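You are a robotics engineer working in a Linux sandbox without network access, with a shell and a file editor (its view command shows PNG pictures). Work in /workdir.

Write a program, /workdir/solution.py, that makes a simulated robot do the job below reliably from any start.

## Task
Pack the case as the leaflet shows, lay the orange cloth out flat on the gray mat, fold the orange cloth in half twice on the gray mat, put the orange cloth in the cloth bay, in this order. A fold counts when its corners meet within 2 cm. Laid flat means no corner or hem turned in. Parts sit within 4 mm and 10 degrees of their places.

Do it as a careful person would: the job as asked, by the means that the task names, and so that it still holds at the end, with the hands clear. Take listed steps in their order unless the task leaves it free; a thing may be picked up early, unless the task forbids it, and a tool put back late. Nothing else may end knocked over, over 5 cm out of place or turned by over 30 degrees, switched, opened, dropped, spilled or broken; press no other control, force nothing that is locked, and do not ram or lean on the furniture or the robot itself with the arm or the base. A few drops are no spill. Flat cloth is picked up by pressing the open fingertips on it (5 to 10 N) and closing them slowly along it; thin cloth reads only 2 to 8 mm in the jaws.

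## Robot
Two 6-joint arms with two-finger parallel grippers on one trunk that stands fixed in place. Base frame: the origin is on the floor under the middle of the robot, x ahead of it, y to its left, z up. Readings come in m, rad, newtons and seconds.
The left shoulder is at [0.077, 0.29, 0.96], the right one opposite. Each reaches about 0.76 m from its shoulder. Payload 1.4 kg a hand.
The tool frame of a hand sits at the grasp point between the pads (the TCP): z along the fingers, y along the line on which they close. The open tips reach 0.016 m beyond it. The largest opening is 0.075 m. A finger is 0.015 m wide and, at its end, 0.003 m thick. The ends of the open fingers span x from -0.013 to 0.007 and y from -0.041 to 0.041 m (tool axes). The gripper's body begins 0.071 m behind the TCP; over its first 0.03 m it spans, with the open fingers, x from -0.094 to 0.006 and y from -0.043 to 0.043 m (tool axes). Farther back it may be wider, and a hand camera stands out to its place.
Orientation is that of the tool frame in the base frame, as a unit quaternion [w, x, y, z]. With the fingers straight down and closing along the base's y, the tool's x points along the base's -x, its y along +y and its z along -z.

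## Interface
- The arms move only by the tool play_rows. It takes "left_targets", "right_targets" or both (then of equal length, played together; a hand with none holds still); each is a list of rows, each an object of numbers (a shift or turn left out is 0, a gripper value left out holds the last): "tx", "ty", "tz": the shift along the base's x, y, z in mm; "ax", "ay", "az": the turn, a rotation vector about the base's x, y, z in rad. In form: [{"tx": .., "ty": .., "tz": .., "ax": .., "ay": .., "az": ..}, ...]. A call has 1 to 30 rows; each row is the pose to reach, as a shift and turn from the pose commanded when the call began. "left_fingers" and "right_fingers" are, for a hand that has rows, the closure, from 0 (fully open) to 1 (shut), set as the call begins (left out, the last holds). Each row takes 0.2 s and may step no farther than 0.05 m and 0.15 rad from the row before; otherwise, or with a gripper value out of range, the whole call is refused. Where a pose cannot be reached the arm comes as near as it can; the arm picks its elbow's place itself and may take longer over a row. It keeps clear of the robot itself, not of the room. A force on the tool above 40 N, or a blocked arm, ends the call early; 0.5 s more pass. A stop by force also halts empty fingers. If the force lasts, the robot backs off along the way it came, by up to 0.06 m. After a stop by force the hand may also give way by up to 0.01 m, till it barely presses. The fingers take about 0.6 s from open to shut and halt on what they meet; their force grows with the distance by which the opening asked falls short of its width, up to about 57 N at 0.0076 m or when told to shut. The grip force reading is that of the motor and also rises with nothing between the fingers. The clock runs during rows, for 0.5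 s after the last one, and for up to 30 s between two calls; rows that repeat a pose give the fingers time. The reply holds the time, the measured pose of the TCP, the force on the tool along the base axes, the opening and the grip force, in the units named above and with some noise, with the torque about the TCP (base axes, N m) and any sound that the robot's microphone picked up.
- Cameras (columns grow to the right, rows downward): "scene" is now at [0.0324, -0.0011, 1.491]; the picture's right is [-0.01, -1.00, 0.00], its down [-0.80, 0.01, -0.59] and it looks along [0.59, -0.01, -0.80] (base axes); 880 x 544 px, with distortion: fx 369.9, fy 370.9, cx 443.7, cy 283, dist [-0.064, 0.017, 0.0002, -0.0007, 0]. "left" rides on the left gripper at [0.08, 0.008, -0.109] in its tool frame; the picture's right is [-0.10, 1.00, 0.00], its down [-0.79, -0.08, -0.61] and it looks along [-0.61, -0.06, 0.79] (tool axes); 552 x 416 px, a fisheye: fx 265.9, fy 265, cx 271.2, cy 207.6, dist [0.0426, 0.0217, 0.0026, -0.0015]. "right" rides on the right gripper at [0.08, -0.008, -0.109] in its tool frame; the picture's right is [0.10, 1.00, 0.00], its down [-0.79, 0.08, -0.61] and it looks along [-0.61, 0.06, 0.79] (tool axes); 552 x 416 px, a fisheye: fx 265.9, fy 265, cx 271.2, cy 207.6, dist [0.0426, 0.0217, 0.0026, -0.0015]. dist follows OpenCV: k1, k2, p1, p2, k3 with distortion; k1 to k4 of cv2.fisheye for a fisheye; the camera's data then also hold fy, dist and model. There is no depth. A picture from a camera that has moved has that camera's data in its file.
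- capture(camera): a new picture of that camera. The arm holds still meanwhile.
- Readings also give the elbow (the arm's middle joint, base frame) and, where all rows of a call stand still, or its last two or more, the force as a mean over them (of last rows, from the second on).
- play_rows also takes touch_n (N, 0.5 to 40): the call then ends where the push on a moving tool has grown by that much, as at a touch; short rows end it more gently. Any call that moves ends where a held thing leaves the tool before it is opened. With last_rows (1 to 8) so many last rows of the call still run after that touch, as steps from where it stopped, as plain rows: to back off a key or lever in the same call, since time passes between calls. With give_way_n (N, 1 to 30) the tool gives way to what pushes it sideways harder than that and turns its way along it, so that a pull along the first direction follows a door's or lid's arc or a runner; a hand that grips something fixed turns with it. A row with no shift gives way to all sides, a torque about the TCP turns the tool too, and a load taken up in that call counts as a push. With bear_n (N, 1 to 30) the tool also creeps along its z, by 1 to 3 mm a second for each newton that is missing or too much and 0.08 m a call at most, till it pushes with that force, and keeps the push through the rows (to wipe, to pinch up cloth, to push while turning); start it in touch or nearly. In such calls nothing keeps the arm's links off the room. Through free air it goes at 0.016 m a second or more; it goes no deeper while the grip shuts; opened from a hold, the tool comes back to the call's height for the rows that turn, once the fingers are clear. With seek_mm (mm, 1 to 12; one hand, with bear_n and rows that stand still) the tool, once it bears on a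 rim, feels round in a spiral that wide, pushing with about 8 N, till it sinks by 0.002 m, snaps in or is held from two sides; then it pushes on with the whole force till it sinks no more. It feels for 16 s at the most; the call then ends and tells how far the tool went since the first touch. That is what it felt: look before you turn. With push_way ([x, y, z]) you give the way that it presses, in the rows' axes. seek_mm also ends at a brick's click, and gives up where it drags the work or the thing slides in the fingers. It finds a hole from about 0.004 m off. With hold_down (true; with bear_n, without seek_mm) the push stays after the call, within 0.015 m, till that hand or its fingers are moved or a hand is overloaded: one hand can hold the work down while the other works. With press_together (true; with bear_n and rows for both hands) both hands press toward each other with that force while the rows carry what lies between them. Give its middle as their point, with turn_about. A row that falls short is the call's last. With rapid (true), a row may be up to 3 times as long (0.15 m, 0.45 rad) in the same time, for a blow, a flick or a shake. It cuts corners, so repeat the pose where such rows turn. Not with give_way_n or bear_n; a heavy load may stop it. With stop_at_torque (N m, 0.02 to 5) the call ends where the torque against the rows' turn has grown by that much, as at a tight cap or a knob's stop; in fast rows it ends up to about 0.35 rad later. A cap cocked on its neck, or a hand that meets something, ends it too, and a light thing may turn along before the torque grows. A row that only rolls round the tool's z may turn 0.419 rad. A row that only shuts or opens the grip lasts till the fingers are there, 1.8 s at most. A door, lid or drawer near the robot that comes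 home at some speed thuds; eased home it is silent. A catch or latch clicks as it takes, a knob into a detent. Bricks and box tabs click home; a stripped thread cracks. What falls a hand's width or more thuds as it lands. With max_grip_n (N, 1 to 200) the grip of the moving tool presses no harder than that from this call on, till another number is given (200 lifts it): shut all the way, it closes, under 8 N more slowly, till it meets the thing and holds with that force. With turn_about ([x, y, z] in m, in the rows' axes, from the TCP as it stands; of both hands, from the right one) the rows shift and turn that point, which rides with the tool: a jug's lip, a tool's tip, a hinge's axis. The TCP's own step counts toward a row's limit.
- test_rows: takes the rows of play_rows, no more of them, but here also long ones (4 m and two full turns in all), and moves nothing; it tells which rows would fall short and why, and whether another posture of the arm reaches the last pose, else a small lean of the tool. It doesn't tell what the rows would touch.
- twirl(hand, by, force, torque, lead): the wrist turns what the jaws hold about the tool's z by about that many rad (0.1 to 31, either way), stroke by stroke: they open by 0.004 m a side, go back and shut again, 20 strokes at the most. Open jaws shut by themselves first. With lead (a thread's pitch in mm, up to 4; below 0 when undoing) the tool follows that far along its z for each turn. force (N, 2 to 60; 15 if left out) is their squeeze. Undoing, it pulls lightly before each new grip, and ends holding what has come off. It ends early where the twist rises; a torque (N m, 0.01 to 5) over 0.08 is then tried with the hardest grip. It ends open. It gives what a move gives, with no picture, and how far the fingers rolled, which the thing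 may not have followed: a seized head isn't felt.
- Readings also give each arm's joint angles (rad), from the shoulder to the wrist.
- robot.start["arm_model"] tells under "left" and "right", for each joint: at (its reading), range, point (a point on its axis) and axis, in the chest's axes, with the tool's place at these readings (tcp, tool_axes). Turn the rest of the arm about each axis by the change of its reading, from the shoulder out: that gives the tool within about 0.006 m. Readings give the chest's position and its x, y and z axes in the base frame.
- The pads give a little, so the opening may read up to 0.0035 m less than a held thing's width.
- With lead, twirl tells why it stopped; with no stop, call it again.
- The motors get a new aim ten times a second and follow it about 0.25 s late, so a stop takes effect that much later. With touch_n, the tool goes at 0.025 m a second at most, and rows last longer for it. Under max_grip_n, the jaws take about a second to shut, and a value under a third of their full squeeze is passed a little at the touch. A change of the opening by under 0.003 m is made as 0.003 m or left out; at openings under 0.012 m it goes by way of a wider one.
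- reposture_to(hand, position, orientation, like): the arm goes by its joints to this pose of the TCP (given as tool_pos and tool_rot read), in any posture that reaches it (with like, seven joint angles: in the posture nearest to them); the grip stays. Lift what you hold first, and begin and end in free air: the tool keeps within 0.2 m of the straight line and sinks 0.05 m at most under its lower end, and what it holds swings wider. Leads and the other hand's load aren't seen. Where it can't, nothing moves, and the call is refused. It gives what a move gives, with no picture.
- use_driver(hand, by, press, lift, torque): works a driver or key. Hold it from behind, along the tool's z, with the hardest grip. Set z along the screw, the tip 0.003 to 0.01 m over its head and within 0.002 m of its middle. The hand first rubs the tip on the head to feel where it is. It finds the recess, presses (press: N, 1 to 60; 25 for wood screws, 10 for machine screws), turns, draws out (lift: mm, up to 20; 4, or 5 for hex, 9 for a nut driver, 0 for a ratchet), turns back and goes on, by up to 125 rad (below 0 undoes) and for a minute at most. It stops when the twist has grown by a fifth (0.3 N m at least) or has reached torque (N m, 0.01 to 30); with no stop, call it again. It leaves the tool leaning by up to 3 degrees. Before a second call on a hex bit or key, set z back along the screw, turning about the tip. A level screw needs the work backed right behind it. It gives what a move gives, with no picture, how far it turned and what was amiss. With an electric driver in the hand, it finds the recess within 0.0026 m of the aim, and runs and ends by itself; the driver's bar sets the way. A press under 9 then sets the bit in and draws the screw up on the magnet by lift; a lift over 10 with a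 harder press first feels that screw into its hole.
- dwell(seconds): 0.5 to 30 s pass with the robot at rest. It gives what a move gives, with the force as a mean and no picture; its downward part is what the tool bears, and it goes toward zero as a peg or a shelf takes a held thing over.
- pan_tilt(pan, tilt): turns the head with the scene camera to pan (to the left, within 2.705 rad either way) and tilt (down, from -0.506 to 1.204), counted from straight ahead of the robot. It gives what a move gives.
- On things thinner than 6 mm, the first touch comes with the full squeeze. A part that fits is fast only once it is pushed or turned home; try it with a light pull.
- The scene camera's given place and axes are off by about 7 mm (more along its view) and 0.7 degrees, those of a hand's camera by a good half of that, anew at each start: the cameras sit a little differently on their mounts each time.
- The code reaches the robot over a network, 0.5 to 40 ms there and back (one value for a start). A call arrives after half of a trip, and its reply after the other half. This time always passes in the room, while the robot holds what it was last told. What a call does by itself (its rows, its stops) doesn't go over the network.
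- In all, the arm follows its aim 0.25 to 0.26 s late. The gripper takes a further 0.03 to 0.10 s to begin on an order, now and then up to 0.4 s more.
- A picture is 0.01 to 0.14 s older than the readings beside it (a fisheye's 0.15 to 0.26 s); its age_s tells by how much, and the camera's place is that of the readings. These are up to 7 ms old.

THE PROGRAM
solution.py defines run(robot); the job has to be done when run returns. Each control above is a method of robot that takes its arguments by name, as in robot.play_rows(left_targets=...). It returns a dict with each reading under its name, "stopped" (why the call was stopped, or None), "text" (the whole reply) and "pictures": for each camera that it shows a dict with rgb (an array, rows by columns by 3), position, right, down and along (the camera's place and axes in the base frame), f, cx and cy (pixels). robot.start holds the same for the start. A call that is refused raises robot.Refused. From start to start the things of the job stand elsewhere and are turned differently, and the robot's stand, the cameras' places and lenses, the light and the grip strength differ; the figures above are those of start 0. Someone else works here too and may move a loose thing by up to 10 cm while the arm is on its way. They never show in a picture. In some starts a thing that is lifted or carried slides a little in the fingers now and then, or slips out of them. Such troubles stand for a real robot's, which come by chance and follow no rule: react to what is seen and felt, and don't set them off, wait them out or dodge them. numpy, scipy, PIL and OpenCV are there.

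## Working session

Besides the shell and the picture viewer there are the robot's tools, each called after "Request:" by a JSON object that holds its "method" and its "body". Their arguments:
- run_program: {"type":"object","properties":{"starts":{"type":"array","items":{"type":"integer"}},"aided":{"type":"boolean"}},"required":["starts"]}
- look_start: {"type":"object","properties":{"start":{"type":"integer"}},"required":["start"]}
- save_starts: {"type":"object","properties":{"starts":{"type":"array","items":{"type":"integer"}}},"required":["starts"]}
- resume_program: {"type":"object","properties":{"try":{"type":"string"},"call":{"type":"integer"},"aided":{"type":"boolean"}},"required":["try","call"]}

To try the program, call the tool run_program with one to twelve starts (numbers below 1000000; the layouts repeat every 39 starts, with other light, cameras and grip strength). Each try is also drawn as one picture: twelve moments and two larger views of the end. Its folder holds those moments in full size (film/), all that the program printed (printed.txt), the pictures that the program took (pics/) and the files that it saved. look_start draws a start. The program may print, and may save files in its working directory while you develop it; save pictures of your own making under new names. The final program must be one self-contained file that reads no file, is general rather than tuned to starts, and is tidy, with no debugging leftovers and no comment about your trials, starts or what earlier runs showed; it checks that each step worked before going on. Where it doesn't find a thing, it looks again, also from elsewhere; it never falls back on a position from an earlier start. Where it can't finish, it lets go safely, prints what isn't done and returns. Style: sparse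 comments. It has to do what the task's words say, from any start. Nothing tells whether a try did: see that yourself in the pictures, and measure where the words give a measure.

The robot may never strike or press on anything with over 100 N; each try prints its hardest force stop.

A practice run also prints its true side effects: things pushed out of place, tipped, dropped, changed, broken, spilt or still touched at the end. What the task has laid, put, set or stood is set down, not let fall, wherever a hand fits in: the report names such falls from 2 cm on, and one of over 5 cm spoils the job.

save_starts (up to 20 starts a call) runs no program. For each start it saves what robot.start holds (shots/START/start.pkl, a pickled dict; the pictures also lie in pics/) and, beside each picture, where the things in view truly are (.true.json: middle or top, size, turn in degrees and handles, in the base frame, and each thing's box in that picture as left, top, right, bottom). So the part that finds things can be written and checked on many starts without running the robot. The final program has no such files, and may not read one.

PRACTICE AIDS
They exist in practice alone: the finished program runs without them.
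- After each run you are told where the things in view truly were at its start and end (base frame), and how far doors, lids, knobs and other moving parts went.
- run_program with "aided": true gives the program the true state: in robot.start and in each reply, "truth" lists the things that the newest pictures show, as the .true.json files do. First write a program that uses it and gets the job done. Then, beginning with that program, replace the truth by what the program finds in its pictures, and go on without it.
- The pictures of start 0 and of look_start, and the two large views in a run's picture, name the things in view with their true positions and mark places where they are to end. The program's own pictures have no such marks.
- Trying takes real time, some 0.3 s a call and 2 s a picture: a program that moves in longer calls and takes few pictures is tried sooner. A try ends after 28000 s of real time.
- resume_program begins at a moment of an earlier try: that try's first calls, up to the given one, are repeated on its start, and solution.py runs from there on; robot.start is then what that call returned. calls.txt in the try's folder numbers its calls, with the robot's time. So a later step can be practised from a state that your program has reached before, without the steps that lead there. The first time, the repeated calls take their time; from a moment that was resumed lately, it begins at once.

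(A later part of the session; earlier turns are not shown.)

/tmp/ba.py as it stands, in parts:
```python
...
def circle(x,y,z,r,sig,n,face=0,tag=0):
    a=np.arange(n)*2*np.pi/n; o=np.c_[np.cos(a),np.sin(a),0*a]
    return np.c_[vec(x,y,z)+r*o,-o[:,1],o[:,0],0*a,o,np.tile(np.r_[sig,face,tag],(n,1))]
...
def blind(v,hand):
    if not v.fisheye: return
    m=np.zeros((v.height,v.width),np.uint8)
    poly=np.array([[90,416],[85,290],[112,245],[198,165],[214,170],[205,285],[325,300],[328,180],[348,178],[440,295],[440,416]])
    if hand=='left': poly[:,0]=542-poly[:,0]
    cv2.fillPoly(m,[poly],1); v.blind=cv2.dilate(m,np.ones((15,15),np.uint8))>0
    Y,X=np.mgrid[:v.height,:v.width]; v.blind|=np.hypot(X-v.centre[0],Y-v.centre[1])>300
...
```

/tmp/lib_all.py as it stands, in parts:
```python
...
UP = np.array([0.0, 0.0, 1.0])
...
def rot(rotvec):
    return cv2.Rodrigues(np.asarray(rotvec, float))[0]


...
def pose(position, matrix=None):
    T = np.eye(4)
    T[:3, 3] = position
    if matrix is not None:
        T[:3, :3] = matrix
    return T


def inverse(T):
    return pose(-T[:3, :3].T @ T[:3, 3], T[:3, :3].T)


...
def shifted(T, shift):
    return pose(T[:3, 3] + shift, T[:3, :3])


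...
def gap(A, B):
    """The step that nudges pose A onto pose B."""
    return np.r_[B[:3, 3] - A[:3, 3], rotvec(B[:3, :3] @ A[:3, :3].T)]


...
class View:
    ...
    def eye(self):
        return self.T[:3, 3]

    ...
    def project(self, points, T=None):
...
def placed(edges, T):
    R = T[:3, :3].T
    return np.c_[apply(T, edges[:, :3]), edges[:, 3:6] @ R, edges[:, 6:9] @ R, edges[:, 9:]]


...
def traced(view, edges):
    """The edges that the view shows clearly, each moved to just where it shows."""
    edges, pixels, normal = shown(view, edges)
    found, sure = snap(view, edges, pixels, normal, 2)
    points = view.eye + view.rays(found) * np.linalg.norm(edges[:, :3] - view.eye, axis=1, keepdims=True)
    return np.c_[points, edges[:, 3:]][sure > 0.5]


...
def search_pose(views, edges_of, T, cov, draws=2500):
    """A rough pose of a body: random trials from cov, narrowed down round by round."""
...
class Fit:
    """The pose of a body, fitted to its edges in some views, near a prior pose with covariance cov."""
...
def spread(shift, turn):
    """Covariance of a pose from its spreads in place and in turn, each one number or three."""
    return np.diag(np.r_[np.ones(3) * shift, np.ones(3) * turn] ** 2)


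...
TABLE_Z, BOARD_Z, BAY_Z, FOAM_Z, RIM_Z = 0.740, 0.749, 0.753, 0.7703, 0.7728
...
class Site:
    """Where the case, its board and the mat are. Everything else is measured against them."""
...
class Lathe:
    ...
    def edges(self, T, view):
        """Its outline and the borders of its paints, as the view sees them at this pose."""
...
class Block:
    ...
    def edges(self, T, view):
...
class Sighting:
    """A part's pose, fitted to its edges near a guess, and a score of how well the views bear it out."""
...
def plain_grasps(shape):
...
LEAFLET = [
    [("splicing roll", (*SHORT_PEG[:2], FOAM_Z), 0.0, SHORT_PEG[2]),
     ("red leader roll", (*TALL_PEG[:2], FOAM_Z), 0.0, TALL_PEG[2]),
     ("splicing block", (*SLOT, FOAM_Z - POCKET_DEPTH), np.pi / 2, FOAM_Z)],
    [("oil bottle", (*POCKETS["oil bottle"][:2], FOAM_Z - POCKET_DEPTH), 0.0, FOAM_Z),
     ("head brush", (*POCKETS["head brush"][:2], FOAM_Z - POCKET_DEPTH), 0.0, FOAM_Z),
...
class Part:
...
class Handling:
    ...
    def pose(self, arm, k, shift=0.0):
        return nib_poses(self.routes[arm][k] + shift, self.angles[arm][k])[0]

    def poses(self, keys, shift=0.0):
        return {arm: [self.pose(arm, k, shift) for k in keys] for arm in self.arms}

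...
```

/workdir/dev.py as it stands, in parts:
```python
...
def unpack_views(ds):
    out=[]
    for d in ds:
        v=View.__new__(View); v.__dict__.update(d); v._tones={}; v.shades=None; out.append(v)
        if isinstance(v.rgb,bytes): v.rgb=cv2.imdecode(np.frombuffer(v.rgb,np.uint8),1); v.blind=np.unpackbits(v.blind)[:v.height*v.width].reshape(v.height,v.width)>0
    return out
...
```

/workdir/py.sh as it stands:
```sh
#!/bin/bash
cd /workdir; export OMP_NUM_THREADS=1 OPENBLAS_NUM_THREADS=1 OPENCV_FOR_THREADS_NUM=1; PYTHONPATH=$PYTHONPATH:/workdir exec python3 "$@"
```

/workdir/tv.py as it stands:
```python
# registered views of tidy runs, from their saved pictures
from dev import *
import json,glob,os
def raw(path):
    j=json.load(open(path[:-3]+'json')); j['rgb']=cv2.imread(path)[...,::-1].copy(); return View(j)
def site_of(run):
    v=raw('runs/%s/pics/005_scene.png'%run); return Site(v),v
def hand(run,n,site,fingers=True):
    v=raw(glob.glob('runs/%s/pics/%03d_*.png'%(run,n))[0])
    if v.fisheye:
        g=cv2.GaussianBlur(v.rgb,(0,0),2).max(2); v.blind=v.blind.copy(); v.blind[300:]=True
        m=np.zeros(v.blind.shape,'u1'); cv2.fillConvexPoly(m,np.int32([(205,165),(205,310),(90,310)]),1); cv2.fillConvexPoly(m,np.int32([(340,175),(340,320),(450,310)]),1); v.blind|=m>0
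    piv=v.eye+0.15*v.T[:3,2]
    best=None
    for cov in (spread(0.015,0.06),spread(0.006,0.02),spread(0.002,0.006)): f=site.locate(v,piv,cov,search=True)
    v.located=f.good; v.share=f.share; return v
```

View /workdir/v/a.png

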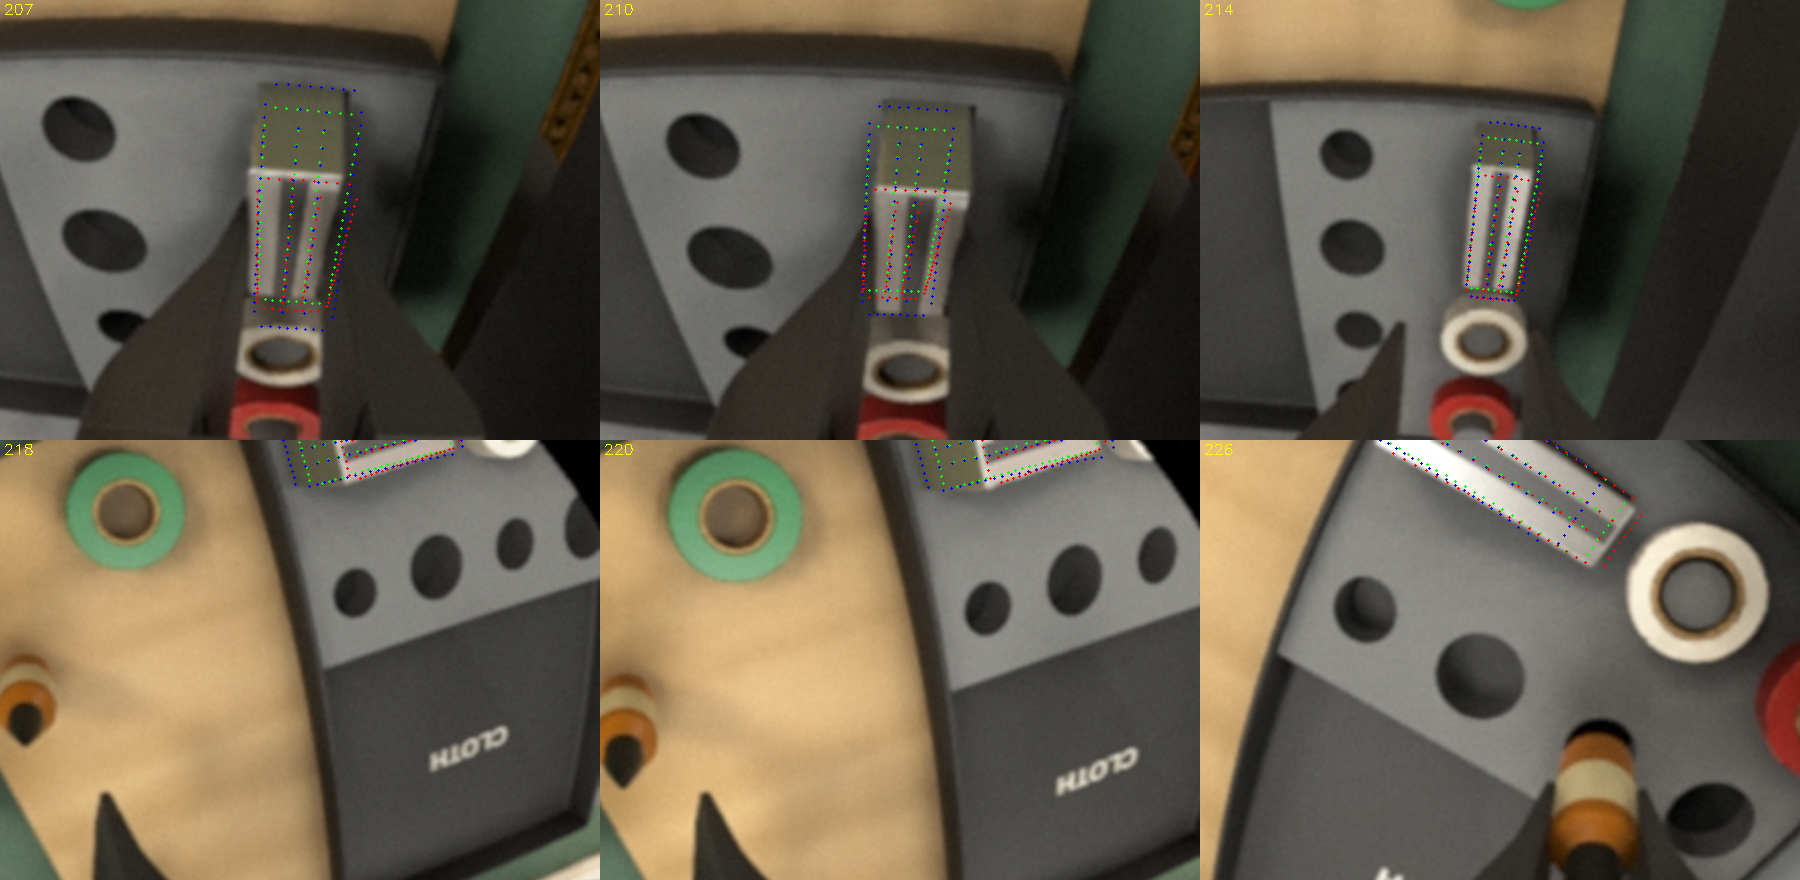

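```bash
cd /workdir && cat > /tmp/cock.py <<'E'
from tv import *
import pickle,re
blk=Part(*LEAFLET[0][2])
def ends(P,view):
    e=blk.shape.edges(P,view); return e[np.abs(e[:,6:9]@P[:3,0])>0.9]
def test(views,site,tag,off=0):
    goal=site.poses['case']@blk.place@pose((0,off,0))
    Ts=[goal]+[goal@pose((s*0.001,0,0.0087),rot([0,-s*0.26,0])) for s in (-1,1)]
    S=[Sighting(views,site,blk.shape,T,spread(0.0012,0.03),above=FOAM_Z) for T in Ts]
    E=[Fit(views,ends,T,spread(0.0012,0.01),(4,3,2),T,0.3) for T in Ts]
    print(tag,' | '.join('c%.2f s%.2f E%.2f/%d'%(s.colour,s.fit.share,e.share,e.expected) for s,e in zip(S,E)),' d=%.2f'%(max(E[1].share,E[2].share)-E[0].share))
site,_=site_of('055_start65')
v=hand('055_start65',214,site)
for off in (-0.003,-0.002,0.002,0.003): test([v],site,'65:214',off)
for f in sorted(glob.glob('/workdir/runs/05[04]_start*/views.pkl')):
    ns=[int(l.split()[0][1:]) for l in open(f[:-9]+'log.txt') if 'sits splicing block' in l]
    V=pickle.load(open(f,'rb')); site=Site.__new__(Site); site.__dict__.update(V['site'])
    for n in ns[-2:]:
        ks=[k for k in V if k!='site' and k<=n and V[k]['width']<800]
        test(unpack_views([V[k] for k in ks[-(2 if n==ns[-1] else 1):]]),site,f[14:-10]+':%d'%n)
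E
./py.sh /tmp/cock.py
```

```text
65:214 c0.74 s0.58 E0.40/16 | c0.66 s0.33 E0.30/16 | c0.56 s0.36 E0.25/16  d=-0.10
65:214 c0.74 s0.55 E0.29/16 | c0.63 s0.26 E0.25/16 | c0.56 s0.36 E0.26/16  d=-0.02
65:214 c-0.03 s0.03 E0.24/16 | c-0.30 s0.00 E0.38/16 | c-0.18 s0.06 E0.35/16  d=0.14
65:214 c-0.27 s0.03 E0.25/16 | c-0.51 s0.00 E0.23/16 | c-0.36 s0.03 E0.15/16  d=-0.01
050_start28:117 c0.33 s0.65 E0.94/16 | c0.13 s0.37 E0.17/16 | c0.11 s0.44 E0.54/16  d=-0.39
050_start28:247 c0.70 s0.42 E0.62/13 | c0.58 s0.49 E0.00/12 | c0.50 s0.46 E0.07/15  d=-0.55
050_start34:225 c0.49 s0.65 E0.87/16 | c0.26 s0.45 E0.15/16 | c0.28 s0.44 E0.00/16  d=-0.72
050_start34:519 c0.67 s0.56 E0.57/14 | c0.50 s0.48 E0.00/17 | c0.47 s0.60 E0.50/16  d=-0.07
050_start36:146 c0.14 s0.65 E0.75/8 | c-0.32 s0.00 E0.00/8 | c-0.29 s0.10 E0.62/13  d=-0.13
050_start36:293 c0.48 s0.55 E0.44/16 | c0.28 s0.39 E0.00/13 | c0.22 s0.37 E0.46/16  d=0.03
050_start37:105 c0.46 s0.65 E0.59/16 | c0.20 s0.37 E0.07/16 | c0.23 s0.39 E0.00/16  d=-0.52
050_start37:246 c0.65 s0.62 E0.50/24 | c0.41 s0.29 E0.00/24 | c0.45 s0.40 E0.21/24  d=-0.29
050_start38:118 c0.38 s0.55 E0.76/16 | c0.06 s0.29 E0.20/16 | c0.11 s0.26 E0.00/16  d=-0.55
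050_start38:272 c0.59 s0.68 E0.80/20 | c0.30 s0.30 E0.02/19 | c0.33 s0.41 E0.62/13  d=-0.18
050_start42:117 c0.36 s0.63 E0.81/16 | c0.15 s0.48 E0.20/16 | c0.18 s0.45 E0.00/16  d=-0.61
050_start42:268 c0.62 s0.64 E0.75/12 | c0.50 s0.56 E0.00/10 | c0.45 s0.48 E0.21/14  d=-0.54
050_start45:141 c0.31 s0.67 E0.67/16 | c0.09 s0.38 E0.25/16 | c0.18 s0.31 E0.34/16  d=-0.33
050_start45:303 c0.59 s0.48 E0.67/9 | c0.49 s0.43 E0.00/8 | c0.41 s0.44 E0.27/11  d=-0.39
050_start48:102 c0.36 s0.73 E0.62/8 | c-0.11 s0.00 E0.00/8 | c0.08 s0.23 E0.50/8  d=-0.12
050_start48:239 c0.66 s0.58 E0.71/17 | c0.38 s0.45 E0.00/21 | c0.42 s0.34 E0.00/16  d=-0.71
050_start49:93 c0.34 s0.68 E1.00/16 | c0.09 s0.38 E0.14/16 | c0.13 s0.39 E0.00/16  d=-0.86
050_start49:246 c0.70 s0.72 E0.94/16 | c0.44 s0.53 E0.00/21 | c0.50 s0.49 E0.12/16  d=-0.81
050_start51:243 c-0.04 s0.56 E0.48/16 | c-0.08 s0.40 E0.00/16 | c-0.07 s0.43 E0.13/16  d=-0.35
050_start51:391 c0.63 s0.58 E0.45/11 | c0.48 s0.58 E0.00/9 | c0.42 s0.54 E0.00/13  d=-0.45
054_start52:200 c0.22 s0.67 E0.88/16 | c0.04 s0.31 E0.50/16 | c0.04 s0.37 E0.38/16  d=-0.38
054_start52:313 c0.65 s0.71 E0.85/13 | c0.51 s0.59 E0.03/10 | c0.43 s0.48 E0.00/16  d=-0.82
054_start53:114 c0.50 s0.61 E0.87/16 | c0.40 s0.12 E0.02/16 | c0.29 s0.25 E0.04/16  d=-0.82
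054_start53:285 c0.68 s0.61 E0.77/13 | c0.49 s0.38 E0.00/13 | c0.45 s0.45 E0.00/15  d=-0.77
054_start54:127 c0.08 s0.54 E0.66/16 | c-0.17 s0.41 E0.34/16 | c-0.07 s0.39 E0.31/16  d=-0.32
054_start54:250 c0.64 s0.68 E0.46/13 | c0.43 s0.31 E0.00/20 | c0.45 s0.40 E0.57/14  d=0.11
054_start55:206 c0.50 s0.64 E0.94/16 | c0.21 s0.41 E0.38/16 | c0.34 s0.46 E0.50/16  d=-0.44
054_start55:337 c0.67 s0.66 E0.73/15 | c0.50 s0.49 E0.00/13 | c0.44 s0.45 E0.00/16  d=-0.73
054_start56:91 c0.35 s0.68 E0.94/16 | c0.13 s0.51 E0.30/16 | c0.18 s0.38 E0.00/16  d=-0.63
054_start56:223 c0.67 s0.68 E0.79/14 | c0.48 s0.54 E0.07/14 | c0.47 s0.53 E0.00/16  d=-0.72
054_start57:103 c0.50 s0.67 E0.88/16 | c0.27 s0.38 E0.09/16 | c0.30 s0.29 E0.38/16  d=-0.50
054_start57:227 c0.42 s0.64 E0.33/12 | c0.31 s0.65 E0.00/11 | c0.26 s0.36 E0.07/14  d=-0.26
054_start58:104 c0.55 s0.59 E0.70/16 | c0.49 s0.30 E0.15/16 | c0.34 s0.35 E0.40/16  d=-0.30
054_start58:215 c0.64 s0.60 E0.73/11 | c0.53 s0.63 E0.00/10 | c0.49 s0.37 E0.17/12  d=-0.56
054_start59:388 c0.00 s0.00 E0.00/0 | c0.00 s0.00 E0.00/0 | c0.00 s0.00 E0.00/0  d=0.00
054_start59:396 c0.32 s0.22 E0.59/24 | c-0.31 s0.03 E0.01/24 | c-0.24 s0.00 E0.42/24  d=-0.18
054_start60:197 c0.57 s0.58 E0.69/16 | c0.31 s0.33 E0.00/16 | c0.42 s0.39 E0.50/16  d=-0.19
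054_start60:322 c0.60 s0.58 E0.31/13 | c0.42 s0.39 E0.08/11 | c0.34 s0.31 E0.00/15  d=-0.23
054_start61:115 c0.34 s0.58 E0.75/16 | c0.04 s0.43 E0.19/16 | c0.11 s0.39 E0.00/16  d=-0.56
054_start61:226 c0.62 s0.53 E0.50/10 | c0.38 s0.23 E0.00/8 | c0.35 s0.45 E0.25/12  d=-0.25
054_start62:91 c0.36 s0.64 E0.69/16 | c0.11 s0.36 E0.05/16 | c0.19 s0.39 E0.44/16  d=-0.25
054_start62:203 c0.62 s0.55 E0.71/21 | c0.32 s0.36 E0.00/21 | c0.35 s0.43 E0.50/14  d=-0.21
054_start63:139 c0.59 s0.68 E1.00/16 | c0.41 s0.36 E0.22/16 | c0.37 s0.32 E0.00/16  d=-0.78
054_start63:252 c0.59 s0.63 E0.77/13 | c0.45 s0.54 E0.00/11 | c0.38 s0.49 E0.00/15  d=-0.77
```

```bash
cd /workdir && python3 sheet.py runs/055_start65 v/a.png 4 460 193_ 195_ 197_ 199_ 201_ 203_ 205_ 207_ 210_ 2>&1 | tail -1; ls runs/055_start65/pics | grep png | awk -F_ '$1>180 && $1<204' | tr '\n' ' '; grep -n "def plain_grasps" -A14 src/f_plan.py; grep -n "class Grasp" -A14 src/f_plan.py
```

```text
181_right.png 183_right.png 186_right.png 190_right.png 195_right.png 201_right.png 203_right.png 84:def plain_grasps(shape):
85-    ways = [(0.0, 2 * shape.radius, 0.0)]
86-    if isinstance(shape, Block):
87-        ways.append((np.pi / 2, 2 * shape.half[0], 3.0))
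88-    return [Grasp(height * UP, facing_down(yaw, lean), width, cost + 0.3 * k + 0.5 * (lean < 0))
89-            for yaw, width, cost in ways for k, height in enumerate(shape.holds)
90-            for lean in (0, 0.15, 0.3, 0.42, 0.55, -0.15, -0.3, -0.42, -0.55)]
91-
92-
93-def turning_grasps(shape, T):
94-    """Grasps of a part that is off its foot, to carry it level or, by a quarter turn, to right it."""
95-    up = T[2, :3]
96-    if isinstance(shape, Block):
97-        points, width, yaws = np.outer((0.015, 0.021), UP), 2 * shape.half[0], (-np.pi / 2, np.pi / 2)
98-    else:
75:class Grasp:
76-    """A way to hold a part: the tool's pose in the part's frame."""
77-
78-    def __init__(self, point, axes, width, cost=0.0):
79-        self.T, self.width, self.cost = pose(point, axes) @ pose(-PAD), width, cost
80-        self.opening = min(width + 0.02, OPEN)
81-        self.letting_go = min(width + 0.012, OPEN)
82-
83-
84-def plain_grasps(shape):
85-    ways = [(0.0, 2 * shape.radius, 0.0)]
86-    if isinstance(shape, Block):
87-        ways.append((np.pi / 2, 2 * shape.half[0], 3.0))
88-    return [Grasp(height * UP, facing_down(yaw, lean), width, cost + 0.3 * k + 0.5 * (lean < 0))
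89-            for yaw, width, cost in ways for k, height in enumerate(shape.holds)
```

View /workdir/v/a.png

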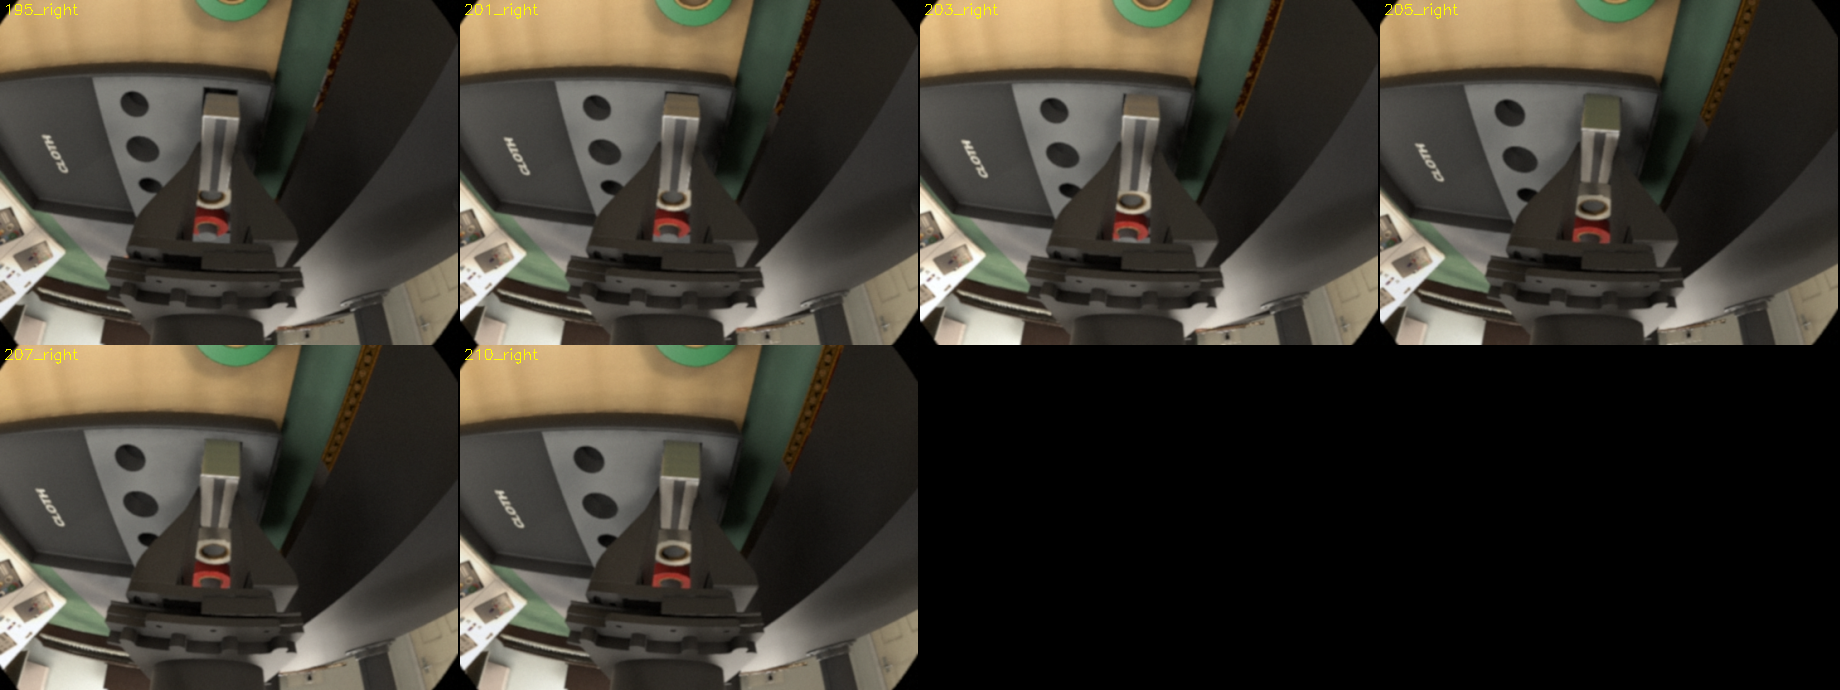

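```bash
cd /workdir && cat > /tmp/piv.py <<'E'
from tv import *
blk=Part(*LEAFLET[0][2]); site,_=site_of('055_start65'); goal=site.poses['case']@blk.place
v=hand('055_start65',203,site); print(v.located,v.share)
T0=shifted(goal,(FOAM_Z+0.003-goal[2,3])*UP)
s=Sighting([v],site,blk.shape,T0,spread(0.003,0.03),search=True); print(gap(T0,s.T)*1000,s.fit.share,s.colour)
T=s.T; out=traced(v,blk.shape.edges(T,v)); print(len(out))
cam=np.eye(4); R=np.array([[0.10,1,0],[-.79,.08,-.61],[-.61,.06,.79]]).T; cam[:3,:3]=R; cam[:3,3]=(0.08,-0.008,-0.109)
tool=v.T@np.linalg.inv(cam)
own=placed(out,inverse(T))
for rep in (1,3,5):
  o=np.repeat(own,np.where(np.abs(own[:,6])>0.9,rep,1),0)
  for n in (195,201,203,205,207,210):
    w=raw('runs/055_start65/pics/%03d_right.png'%n); w.T=v.T.copy(); w.blind=v.blind
    axes=np.kron(np.eye(2),tool[:3,:3]); cov=axes@spread((0.006,0.0005,0.007),(0.01,0.15,0.02))@axes.T
    eo=lambda P,_: placed(o,P)
    still=Fit([w],eo,T,1e-6*cov,(2,)); slid=Fit([w],eo,search_pose([w],eo,T,cov),cov,(4,3,2),T,0.3)
    print(rep,n,'still %.2f/%d slid %.2f'%(still.share,still.expected,slid.share),(gap(T,slid.T)*1000).round(0))
E
./py.sh /tmp/piv.py; grep -h -B0 -A0 'still' runs/054_start5[2-6]/log.txt | wc -l
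```

```text
True 0.2638343068450807
[-1.848   0.0086  1.1573 -0.3787 -1.4345  0.2133] 0.2857142857142857 -0.04977985117155143
26
1 195 still 0.88/26 slid 0.92 [ 0. -0. -0. -6. -0.  1.]
1 201 still 0.81/26 slid 0.81 [-0. -0. -0. -8. -0.  2.]
1 203 still 0.96/26 slid 0.96 [ 0. -0.  0.  1. -0.  0.]
1 205 still 0.27/26 slid 0.69 [ -0.   1.   2. -73.  -6.  11.]
1 207 still 0.46/26 slid 0.65 [  0.   1.   3. -36.  -3.   6.]
1 210 still 0.33/26 slid 0.65 [  0.   1.   5. -46.  -3.   4.]
3 195 still 0.88/26 slid 0.92 [ 0. -0. -0. -6. -0.  1.]
3 201 still 0.81/26 slid 0.81 [-0. -0. -0. -8. -0.  2.]
3 203 still 0.96/26 slid 0.96 [ 0. -0.  0.  1. -0.  0.]
3 205 still 0.27/26 slid 0.69 [ -0.   1.   2. -73.  -6.  11.]
3 207 still 0.46/26 slid 0.65 [  0.   1.   3. -36.  -3.   6.]
3 210 still 0.33/26 slid 0.65 [  0.   1.   5. -46.  -3.   4.]
5 195 still 0.88/26 slid 0.92 [ 0. -0. -0. -6. -0.  1.]
5 201 still 0.81/26 slid 0.81 [-0. -0. -0. -8. -0.  2.]
5 203 still 0.96/26 slid 0.96 [ 0. -0.  0.  1. -0.  0.]
5 205 still 0.27/26 slid 0.69 [ -0.   1.   2. -73.  -6.  11.]
5 207 still 0.46/26 slid 0.65 [  0.   1.   3. -36.  -3.   6.]
5 210 still 0.33/26 slid 0.65 [  0.   1.   5. -46.  -3.   4.]
435
```

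```bash
cd /workdir && cat > /tmp/piv.py <<'E'
from tv import *
blk=Part(*LEAFLET[0][2])
v=raw('runs/055_start65/pics/203_right.png'); v.blind=v.blind.copy(); v.blind[235:]=True
cam=np.eye(4); R=np.array([[0.10,1,0],[-.79,.08,-.61],[-.61,.06,.79]]).T; U,_,Vt=np.linalg.svd(R); cam[:3,:3]=U@Vt; cam[:3,3]=(0.08,-0.008,-0.109)
tool=v.T@np.linalg.inv(cam)
def heavy(P,view):
    e=blk.shape.edges(P,view); return np.repeat(e,np.where(np.abs(e[:,6:9]@P[:3,0])>0.9,4,1),0)
best=None
for g in plain_grasps(blk.shape)[:9]:
    T0=tool@inverse(g.T); cov=spread(0.005,0.05)
    f=Fit([v],heavy,search_pose([v],heavy,T0,cov),cov,(4,3,2),T0,0.3)
    if best is None or f.share>best.share: best=f
T=best.T; print(best.share,T[:3,2]); out=traced(v,blk.shape.edges(T,v)); print(len(out))
own=placed(out,inverse(T)); print((np.abs(own[:,6])>0.9).sum()); ims=[]
for rep in (1,4):
  o=np.repeat(own,np.where(np.abs(own[:,6])>0.9,rep,1),0)
  for n in (195,201,203,205,207,210):
    w=raw('runs/055_start65/pics/%03d_right.png'%n); w.T=v.T.copy(); w.blind=v.blind
    axes=np.kron(np.eye(2),tool[:3,:3]); cov=axes@spread((0.006,0.0005,0.007),(0.01,0.15,0.02))@axes.T
    eo=lambda P,_: placed(o,P)
    still=Fit([w],eo,T,1e-6*cov,(2,)); slid=Fit([w],eo,search_pose([w],eo,T,cov),cov,(4,3,2),T,0.3)
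    print(rep,n,'still %.2f/%d slid %.2f'%(still.share,still.expected,slid.share),(gap(T,slid.T)*1000).round(0))
    if n>=203:
        im=cv2.resize(np.ascontiguousarray(w.rgb[...,::-1]),None,fx=3,fy=3,interpolation=cv2.INTER_CUBIC)
        for P,c in ((T,(0,255,0)),(slid.T,(0,0,255))):
            for p in w.project(placed(own,P)[:,:3]): cv2.circle(im,tuple(int(x) for x in p*3+1),1,c,-1)
        ims.append(im[300:750,650:950])
cv2.imwrite('v/a.png',np.vstack([np.hstack(ims[:4]),np.hstack(ims[4:])]))
E
./py.sh /tmp/piv.py
```

```text
0.6171875 [ 0.041  -0.0661  0.997 ]
51
11
1 195 still 0.82/51 slid 0.75 [  0.  -1.  -1. -36.  -3.   3.]
1 201 still 0.80/51 slid 0.88 [  0.  -2.  -1. -39.  -4.   4.]
1 203 still 0.98/51 slid 0.98 [-0.  0. -0.  2. -0.  1.]
1 205 still 0.33/51 slid 0.72 [   0.   -5.   -4. -287.  -25.   13.]
1 207 still 0.31/51 slid 0.55 [  -0.    2.    0. -124.  -10.    4.]
1 210 still 0.35/51 slid 0.62 [   0.   -0.    2. -180.  -16.   10.]
4 195 still 0.71/84 slid 0.85 [  0.  -2.  -1. -47.  -5.   5.]
4 201 still 0.70/84 slid 0.80 [  0.  -2.  -1. -40.  -3.   4.]
4 203 still 0.99/84 slid 1.00 [-0.  0. -0.  1. -0.  0.]
4 205 still 0.24/84 slid 0.65 [  -0.    3.   -1. -117.  -11.    0.]
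4 207 still 0.26/84 slid 0.61 [  -0.    3.    0. -123.  -10.    4.]
4 210 still 0.21/84 slid 0.64 [  -0.    2.    3. -120.  -12.   10.]
```

View /workdir/v/a.png

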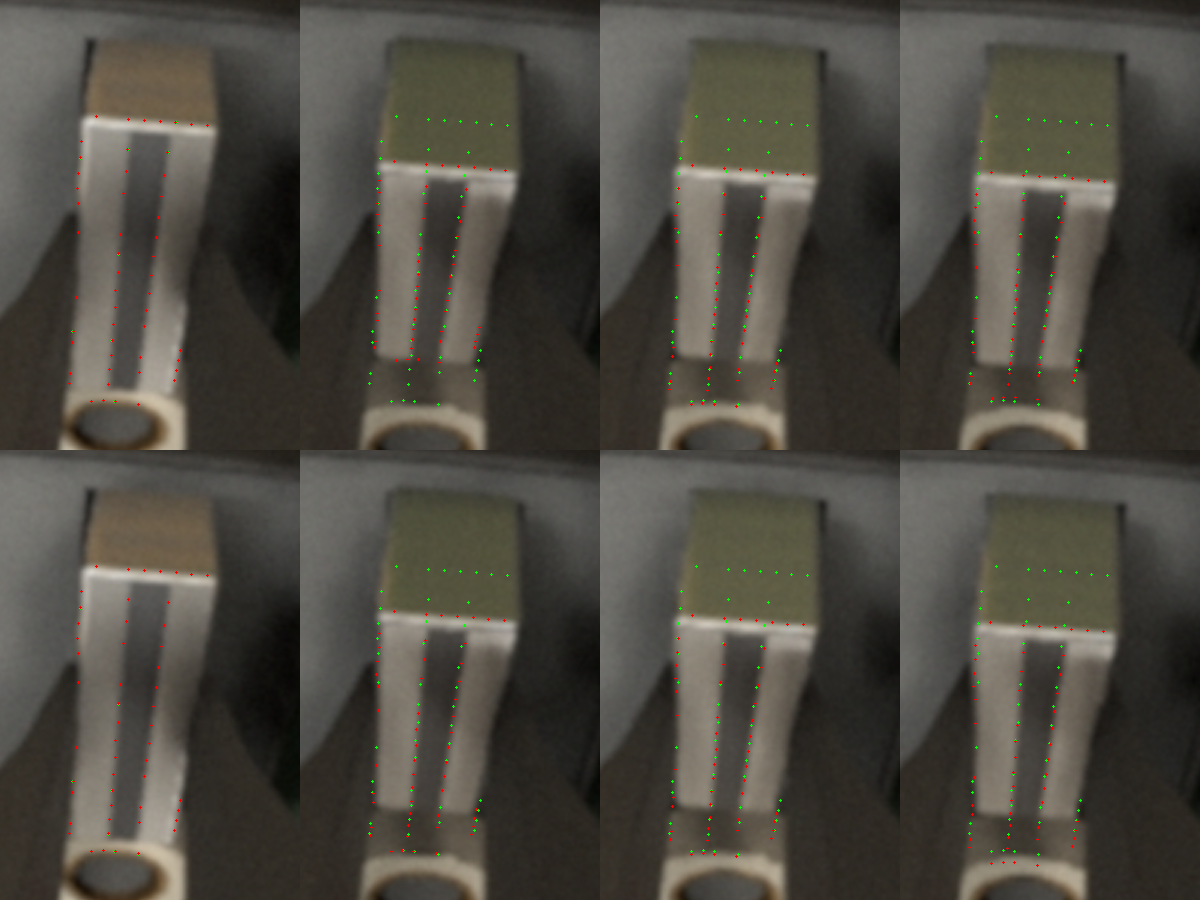

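```bash
cd /workdir && for r in runs/05[04]_start*; do echo -n "${r:5}: "; awk '/anchor splicing block/{on=1} /sits splicing block/{on=0} on && /still/{printf "%.2f ", $4} on && /slid\?/{printf "[slid %s] ", $0} on && / down /{printf "down %.1f ", $4} on && /pushed/{printf "P "}' $r/log.txt | sed -E 's/\[[0-9]+ [0-9]+s\] +slid\? //g; s/([0-9])\.[0-9]{4}/\1/g; s/ +/ /g' | cut -c1-230; echo; done | grep -v '^$'
```

```text
050_start28: 0.87 0.87 0.89 P 0.84 down -1.0 
050_start31: 0.63 0.61 P 0.68 down -0.2 
050_start34: 0.71 0.82 0.71 P 0.82 0.87 0.95 P 0.81 0.84 0.87 P 0.79 0.88 P 0.65 0.66 P 0.63 0.68 0.66 P 0.63 0.62 P 0.75 0.63 P 0.74 0.53 [slid 0 [-0 -0 -0 0 -4 3]] 0.81 0.84 P 0.97 down -0.3 
050_start36: 0.74 0.77 0.79 P 0.90 0.89 P 0.77 down -0.4 
050_start37: 0.81 0.81 0.91 P 0.71 0.84 P 0.87 down -0.2 
050_start38: 0.92 0.73 P 0.62 down 3.3 0.67 down 1.2 
050_start41: 0.63 0.70 0.63 P 0.70 0.81 P 0.82 0.92 0.89 P 0.81 0.86 P 0.89 0.73 P 0.94 0.97 P 0.81 0.92 P 0.83 0.84 P 0.82 down -2.2 
050_start42: 0.83 0.83 P 0.86 0.76 down -0.1 
050_start45: 0.65 0.61 P 0.65 0.82 P 0.88 down -0.5 
050_start48: 0.77 0.79 P 0.91 down 1.5 
050_start49: 0.73 0.76 P 0.70 down 0.0 
050_start51: 0.73 0.74 0.74 P 0.74 0.77 0.96 P 0.88 0.76 0.67 P 0.81 0.77 P 0.96 0.88 P 0.65 0.67 P 0.73 0.71 P 0.63 0.62 0.73 P 0.65 0.58 [slid 0 [ 3 0 -1 -0 42 -0]] 0.74 0.71 P 0.66 0.85 P 0.84 0.88 P 0.78 0.81 0.78 P 0.85 0.87 P 0.72 0.70 P
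054_start52: 0.12 [slid 0 [ 1 -0 6 -0 -5 1]] 0.76 0.75 P 0.49 [slid 0 [ -2 0 1 1 -64 0]] 0.93 P 0.96 0.84 P 0.81 0.75 0.79 P 0.72 0.75 0.78 P 0.62 0.59 [slid 0 [ 4 0 -1.137 0 103.65 2.143 ]] P 0.62 0.67 P 0.72 0.47 [slid 0 [ 3 -0 1 -0 70 -0]] 
054_start53: 0.66 0.60 0.57 [slid 0 [ -2 0 1 1 -50 4]] P 0.74 down -1.2 
054_start54: 0.74 0.77 0.73 P 0.71 0.87 P 0.97 0.95 0.97 P 0.92 0.89 0.88 P 0.84 down -0.6 
054_start55: 0.82 0.75 P 0.75 0.92 P 0.95 0.96 P 0.92 0.96 0.94 P 0.96 0.97 P 0.88 0.92 P 0.94 0.85 P 0.92 0.92 P 0.99 0.83 0.74 0.77 0.75 P 0.72 0.94 P 0.79 0.76 P 0.76 0.68 P 0.68 down 0.7 
054_start56: 0.81 0.79 P 0.87 down -0.2 
054_start57: 0.80 0.73 P 0.85 0.88 P 0.86 0.88 P 0.82 down -0.6 
054_start58: 0.90 0.85 P 0.85 0.79 P 0.95 down -0.0 
054_start59: 0.87 0.84 0.77 P 0.87 down -0.1 
054_start60: 0.00 [slid 0 [ 4 -0 2 0 -34 -4]] 0.69 0.70 P 0.68 0.96 P 0.96 0.85 P 0.93 0.88 0.91 P 0.90 0.88 P 0.93 0.88 0.82 P 0.85 0.82 P 0.77 down -0.7 
054_start61: 0.24 [slid 0 [ 1.479 -0 3 -1 10.788 -3.427 ]] 0.85 P 0.65 0.98 P 0.90 0.95 P 0.81 0.85 P 0.81 0.83 P 0.90 down 3.3 0.62 down 0.5 
054_start62: 0.30 [slid 0 [ -0 -0 4.821 0 -29 -1]] 0.74 P 0.80 down 0.4 
054_start63: 0.97 0.91 0.94 P 0.89 0.82 P 0.90 0.94 P 0.80 0.82 P 0.95 0.94 P 0.82 0.87 0.87 P 0.85 0.90 P 0.92 0.87 P 0.88 down 0.4 
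```

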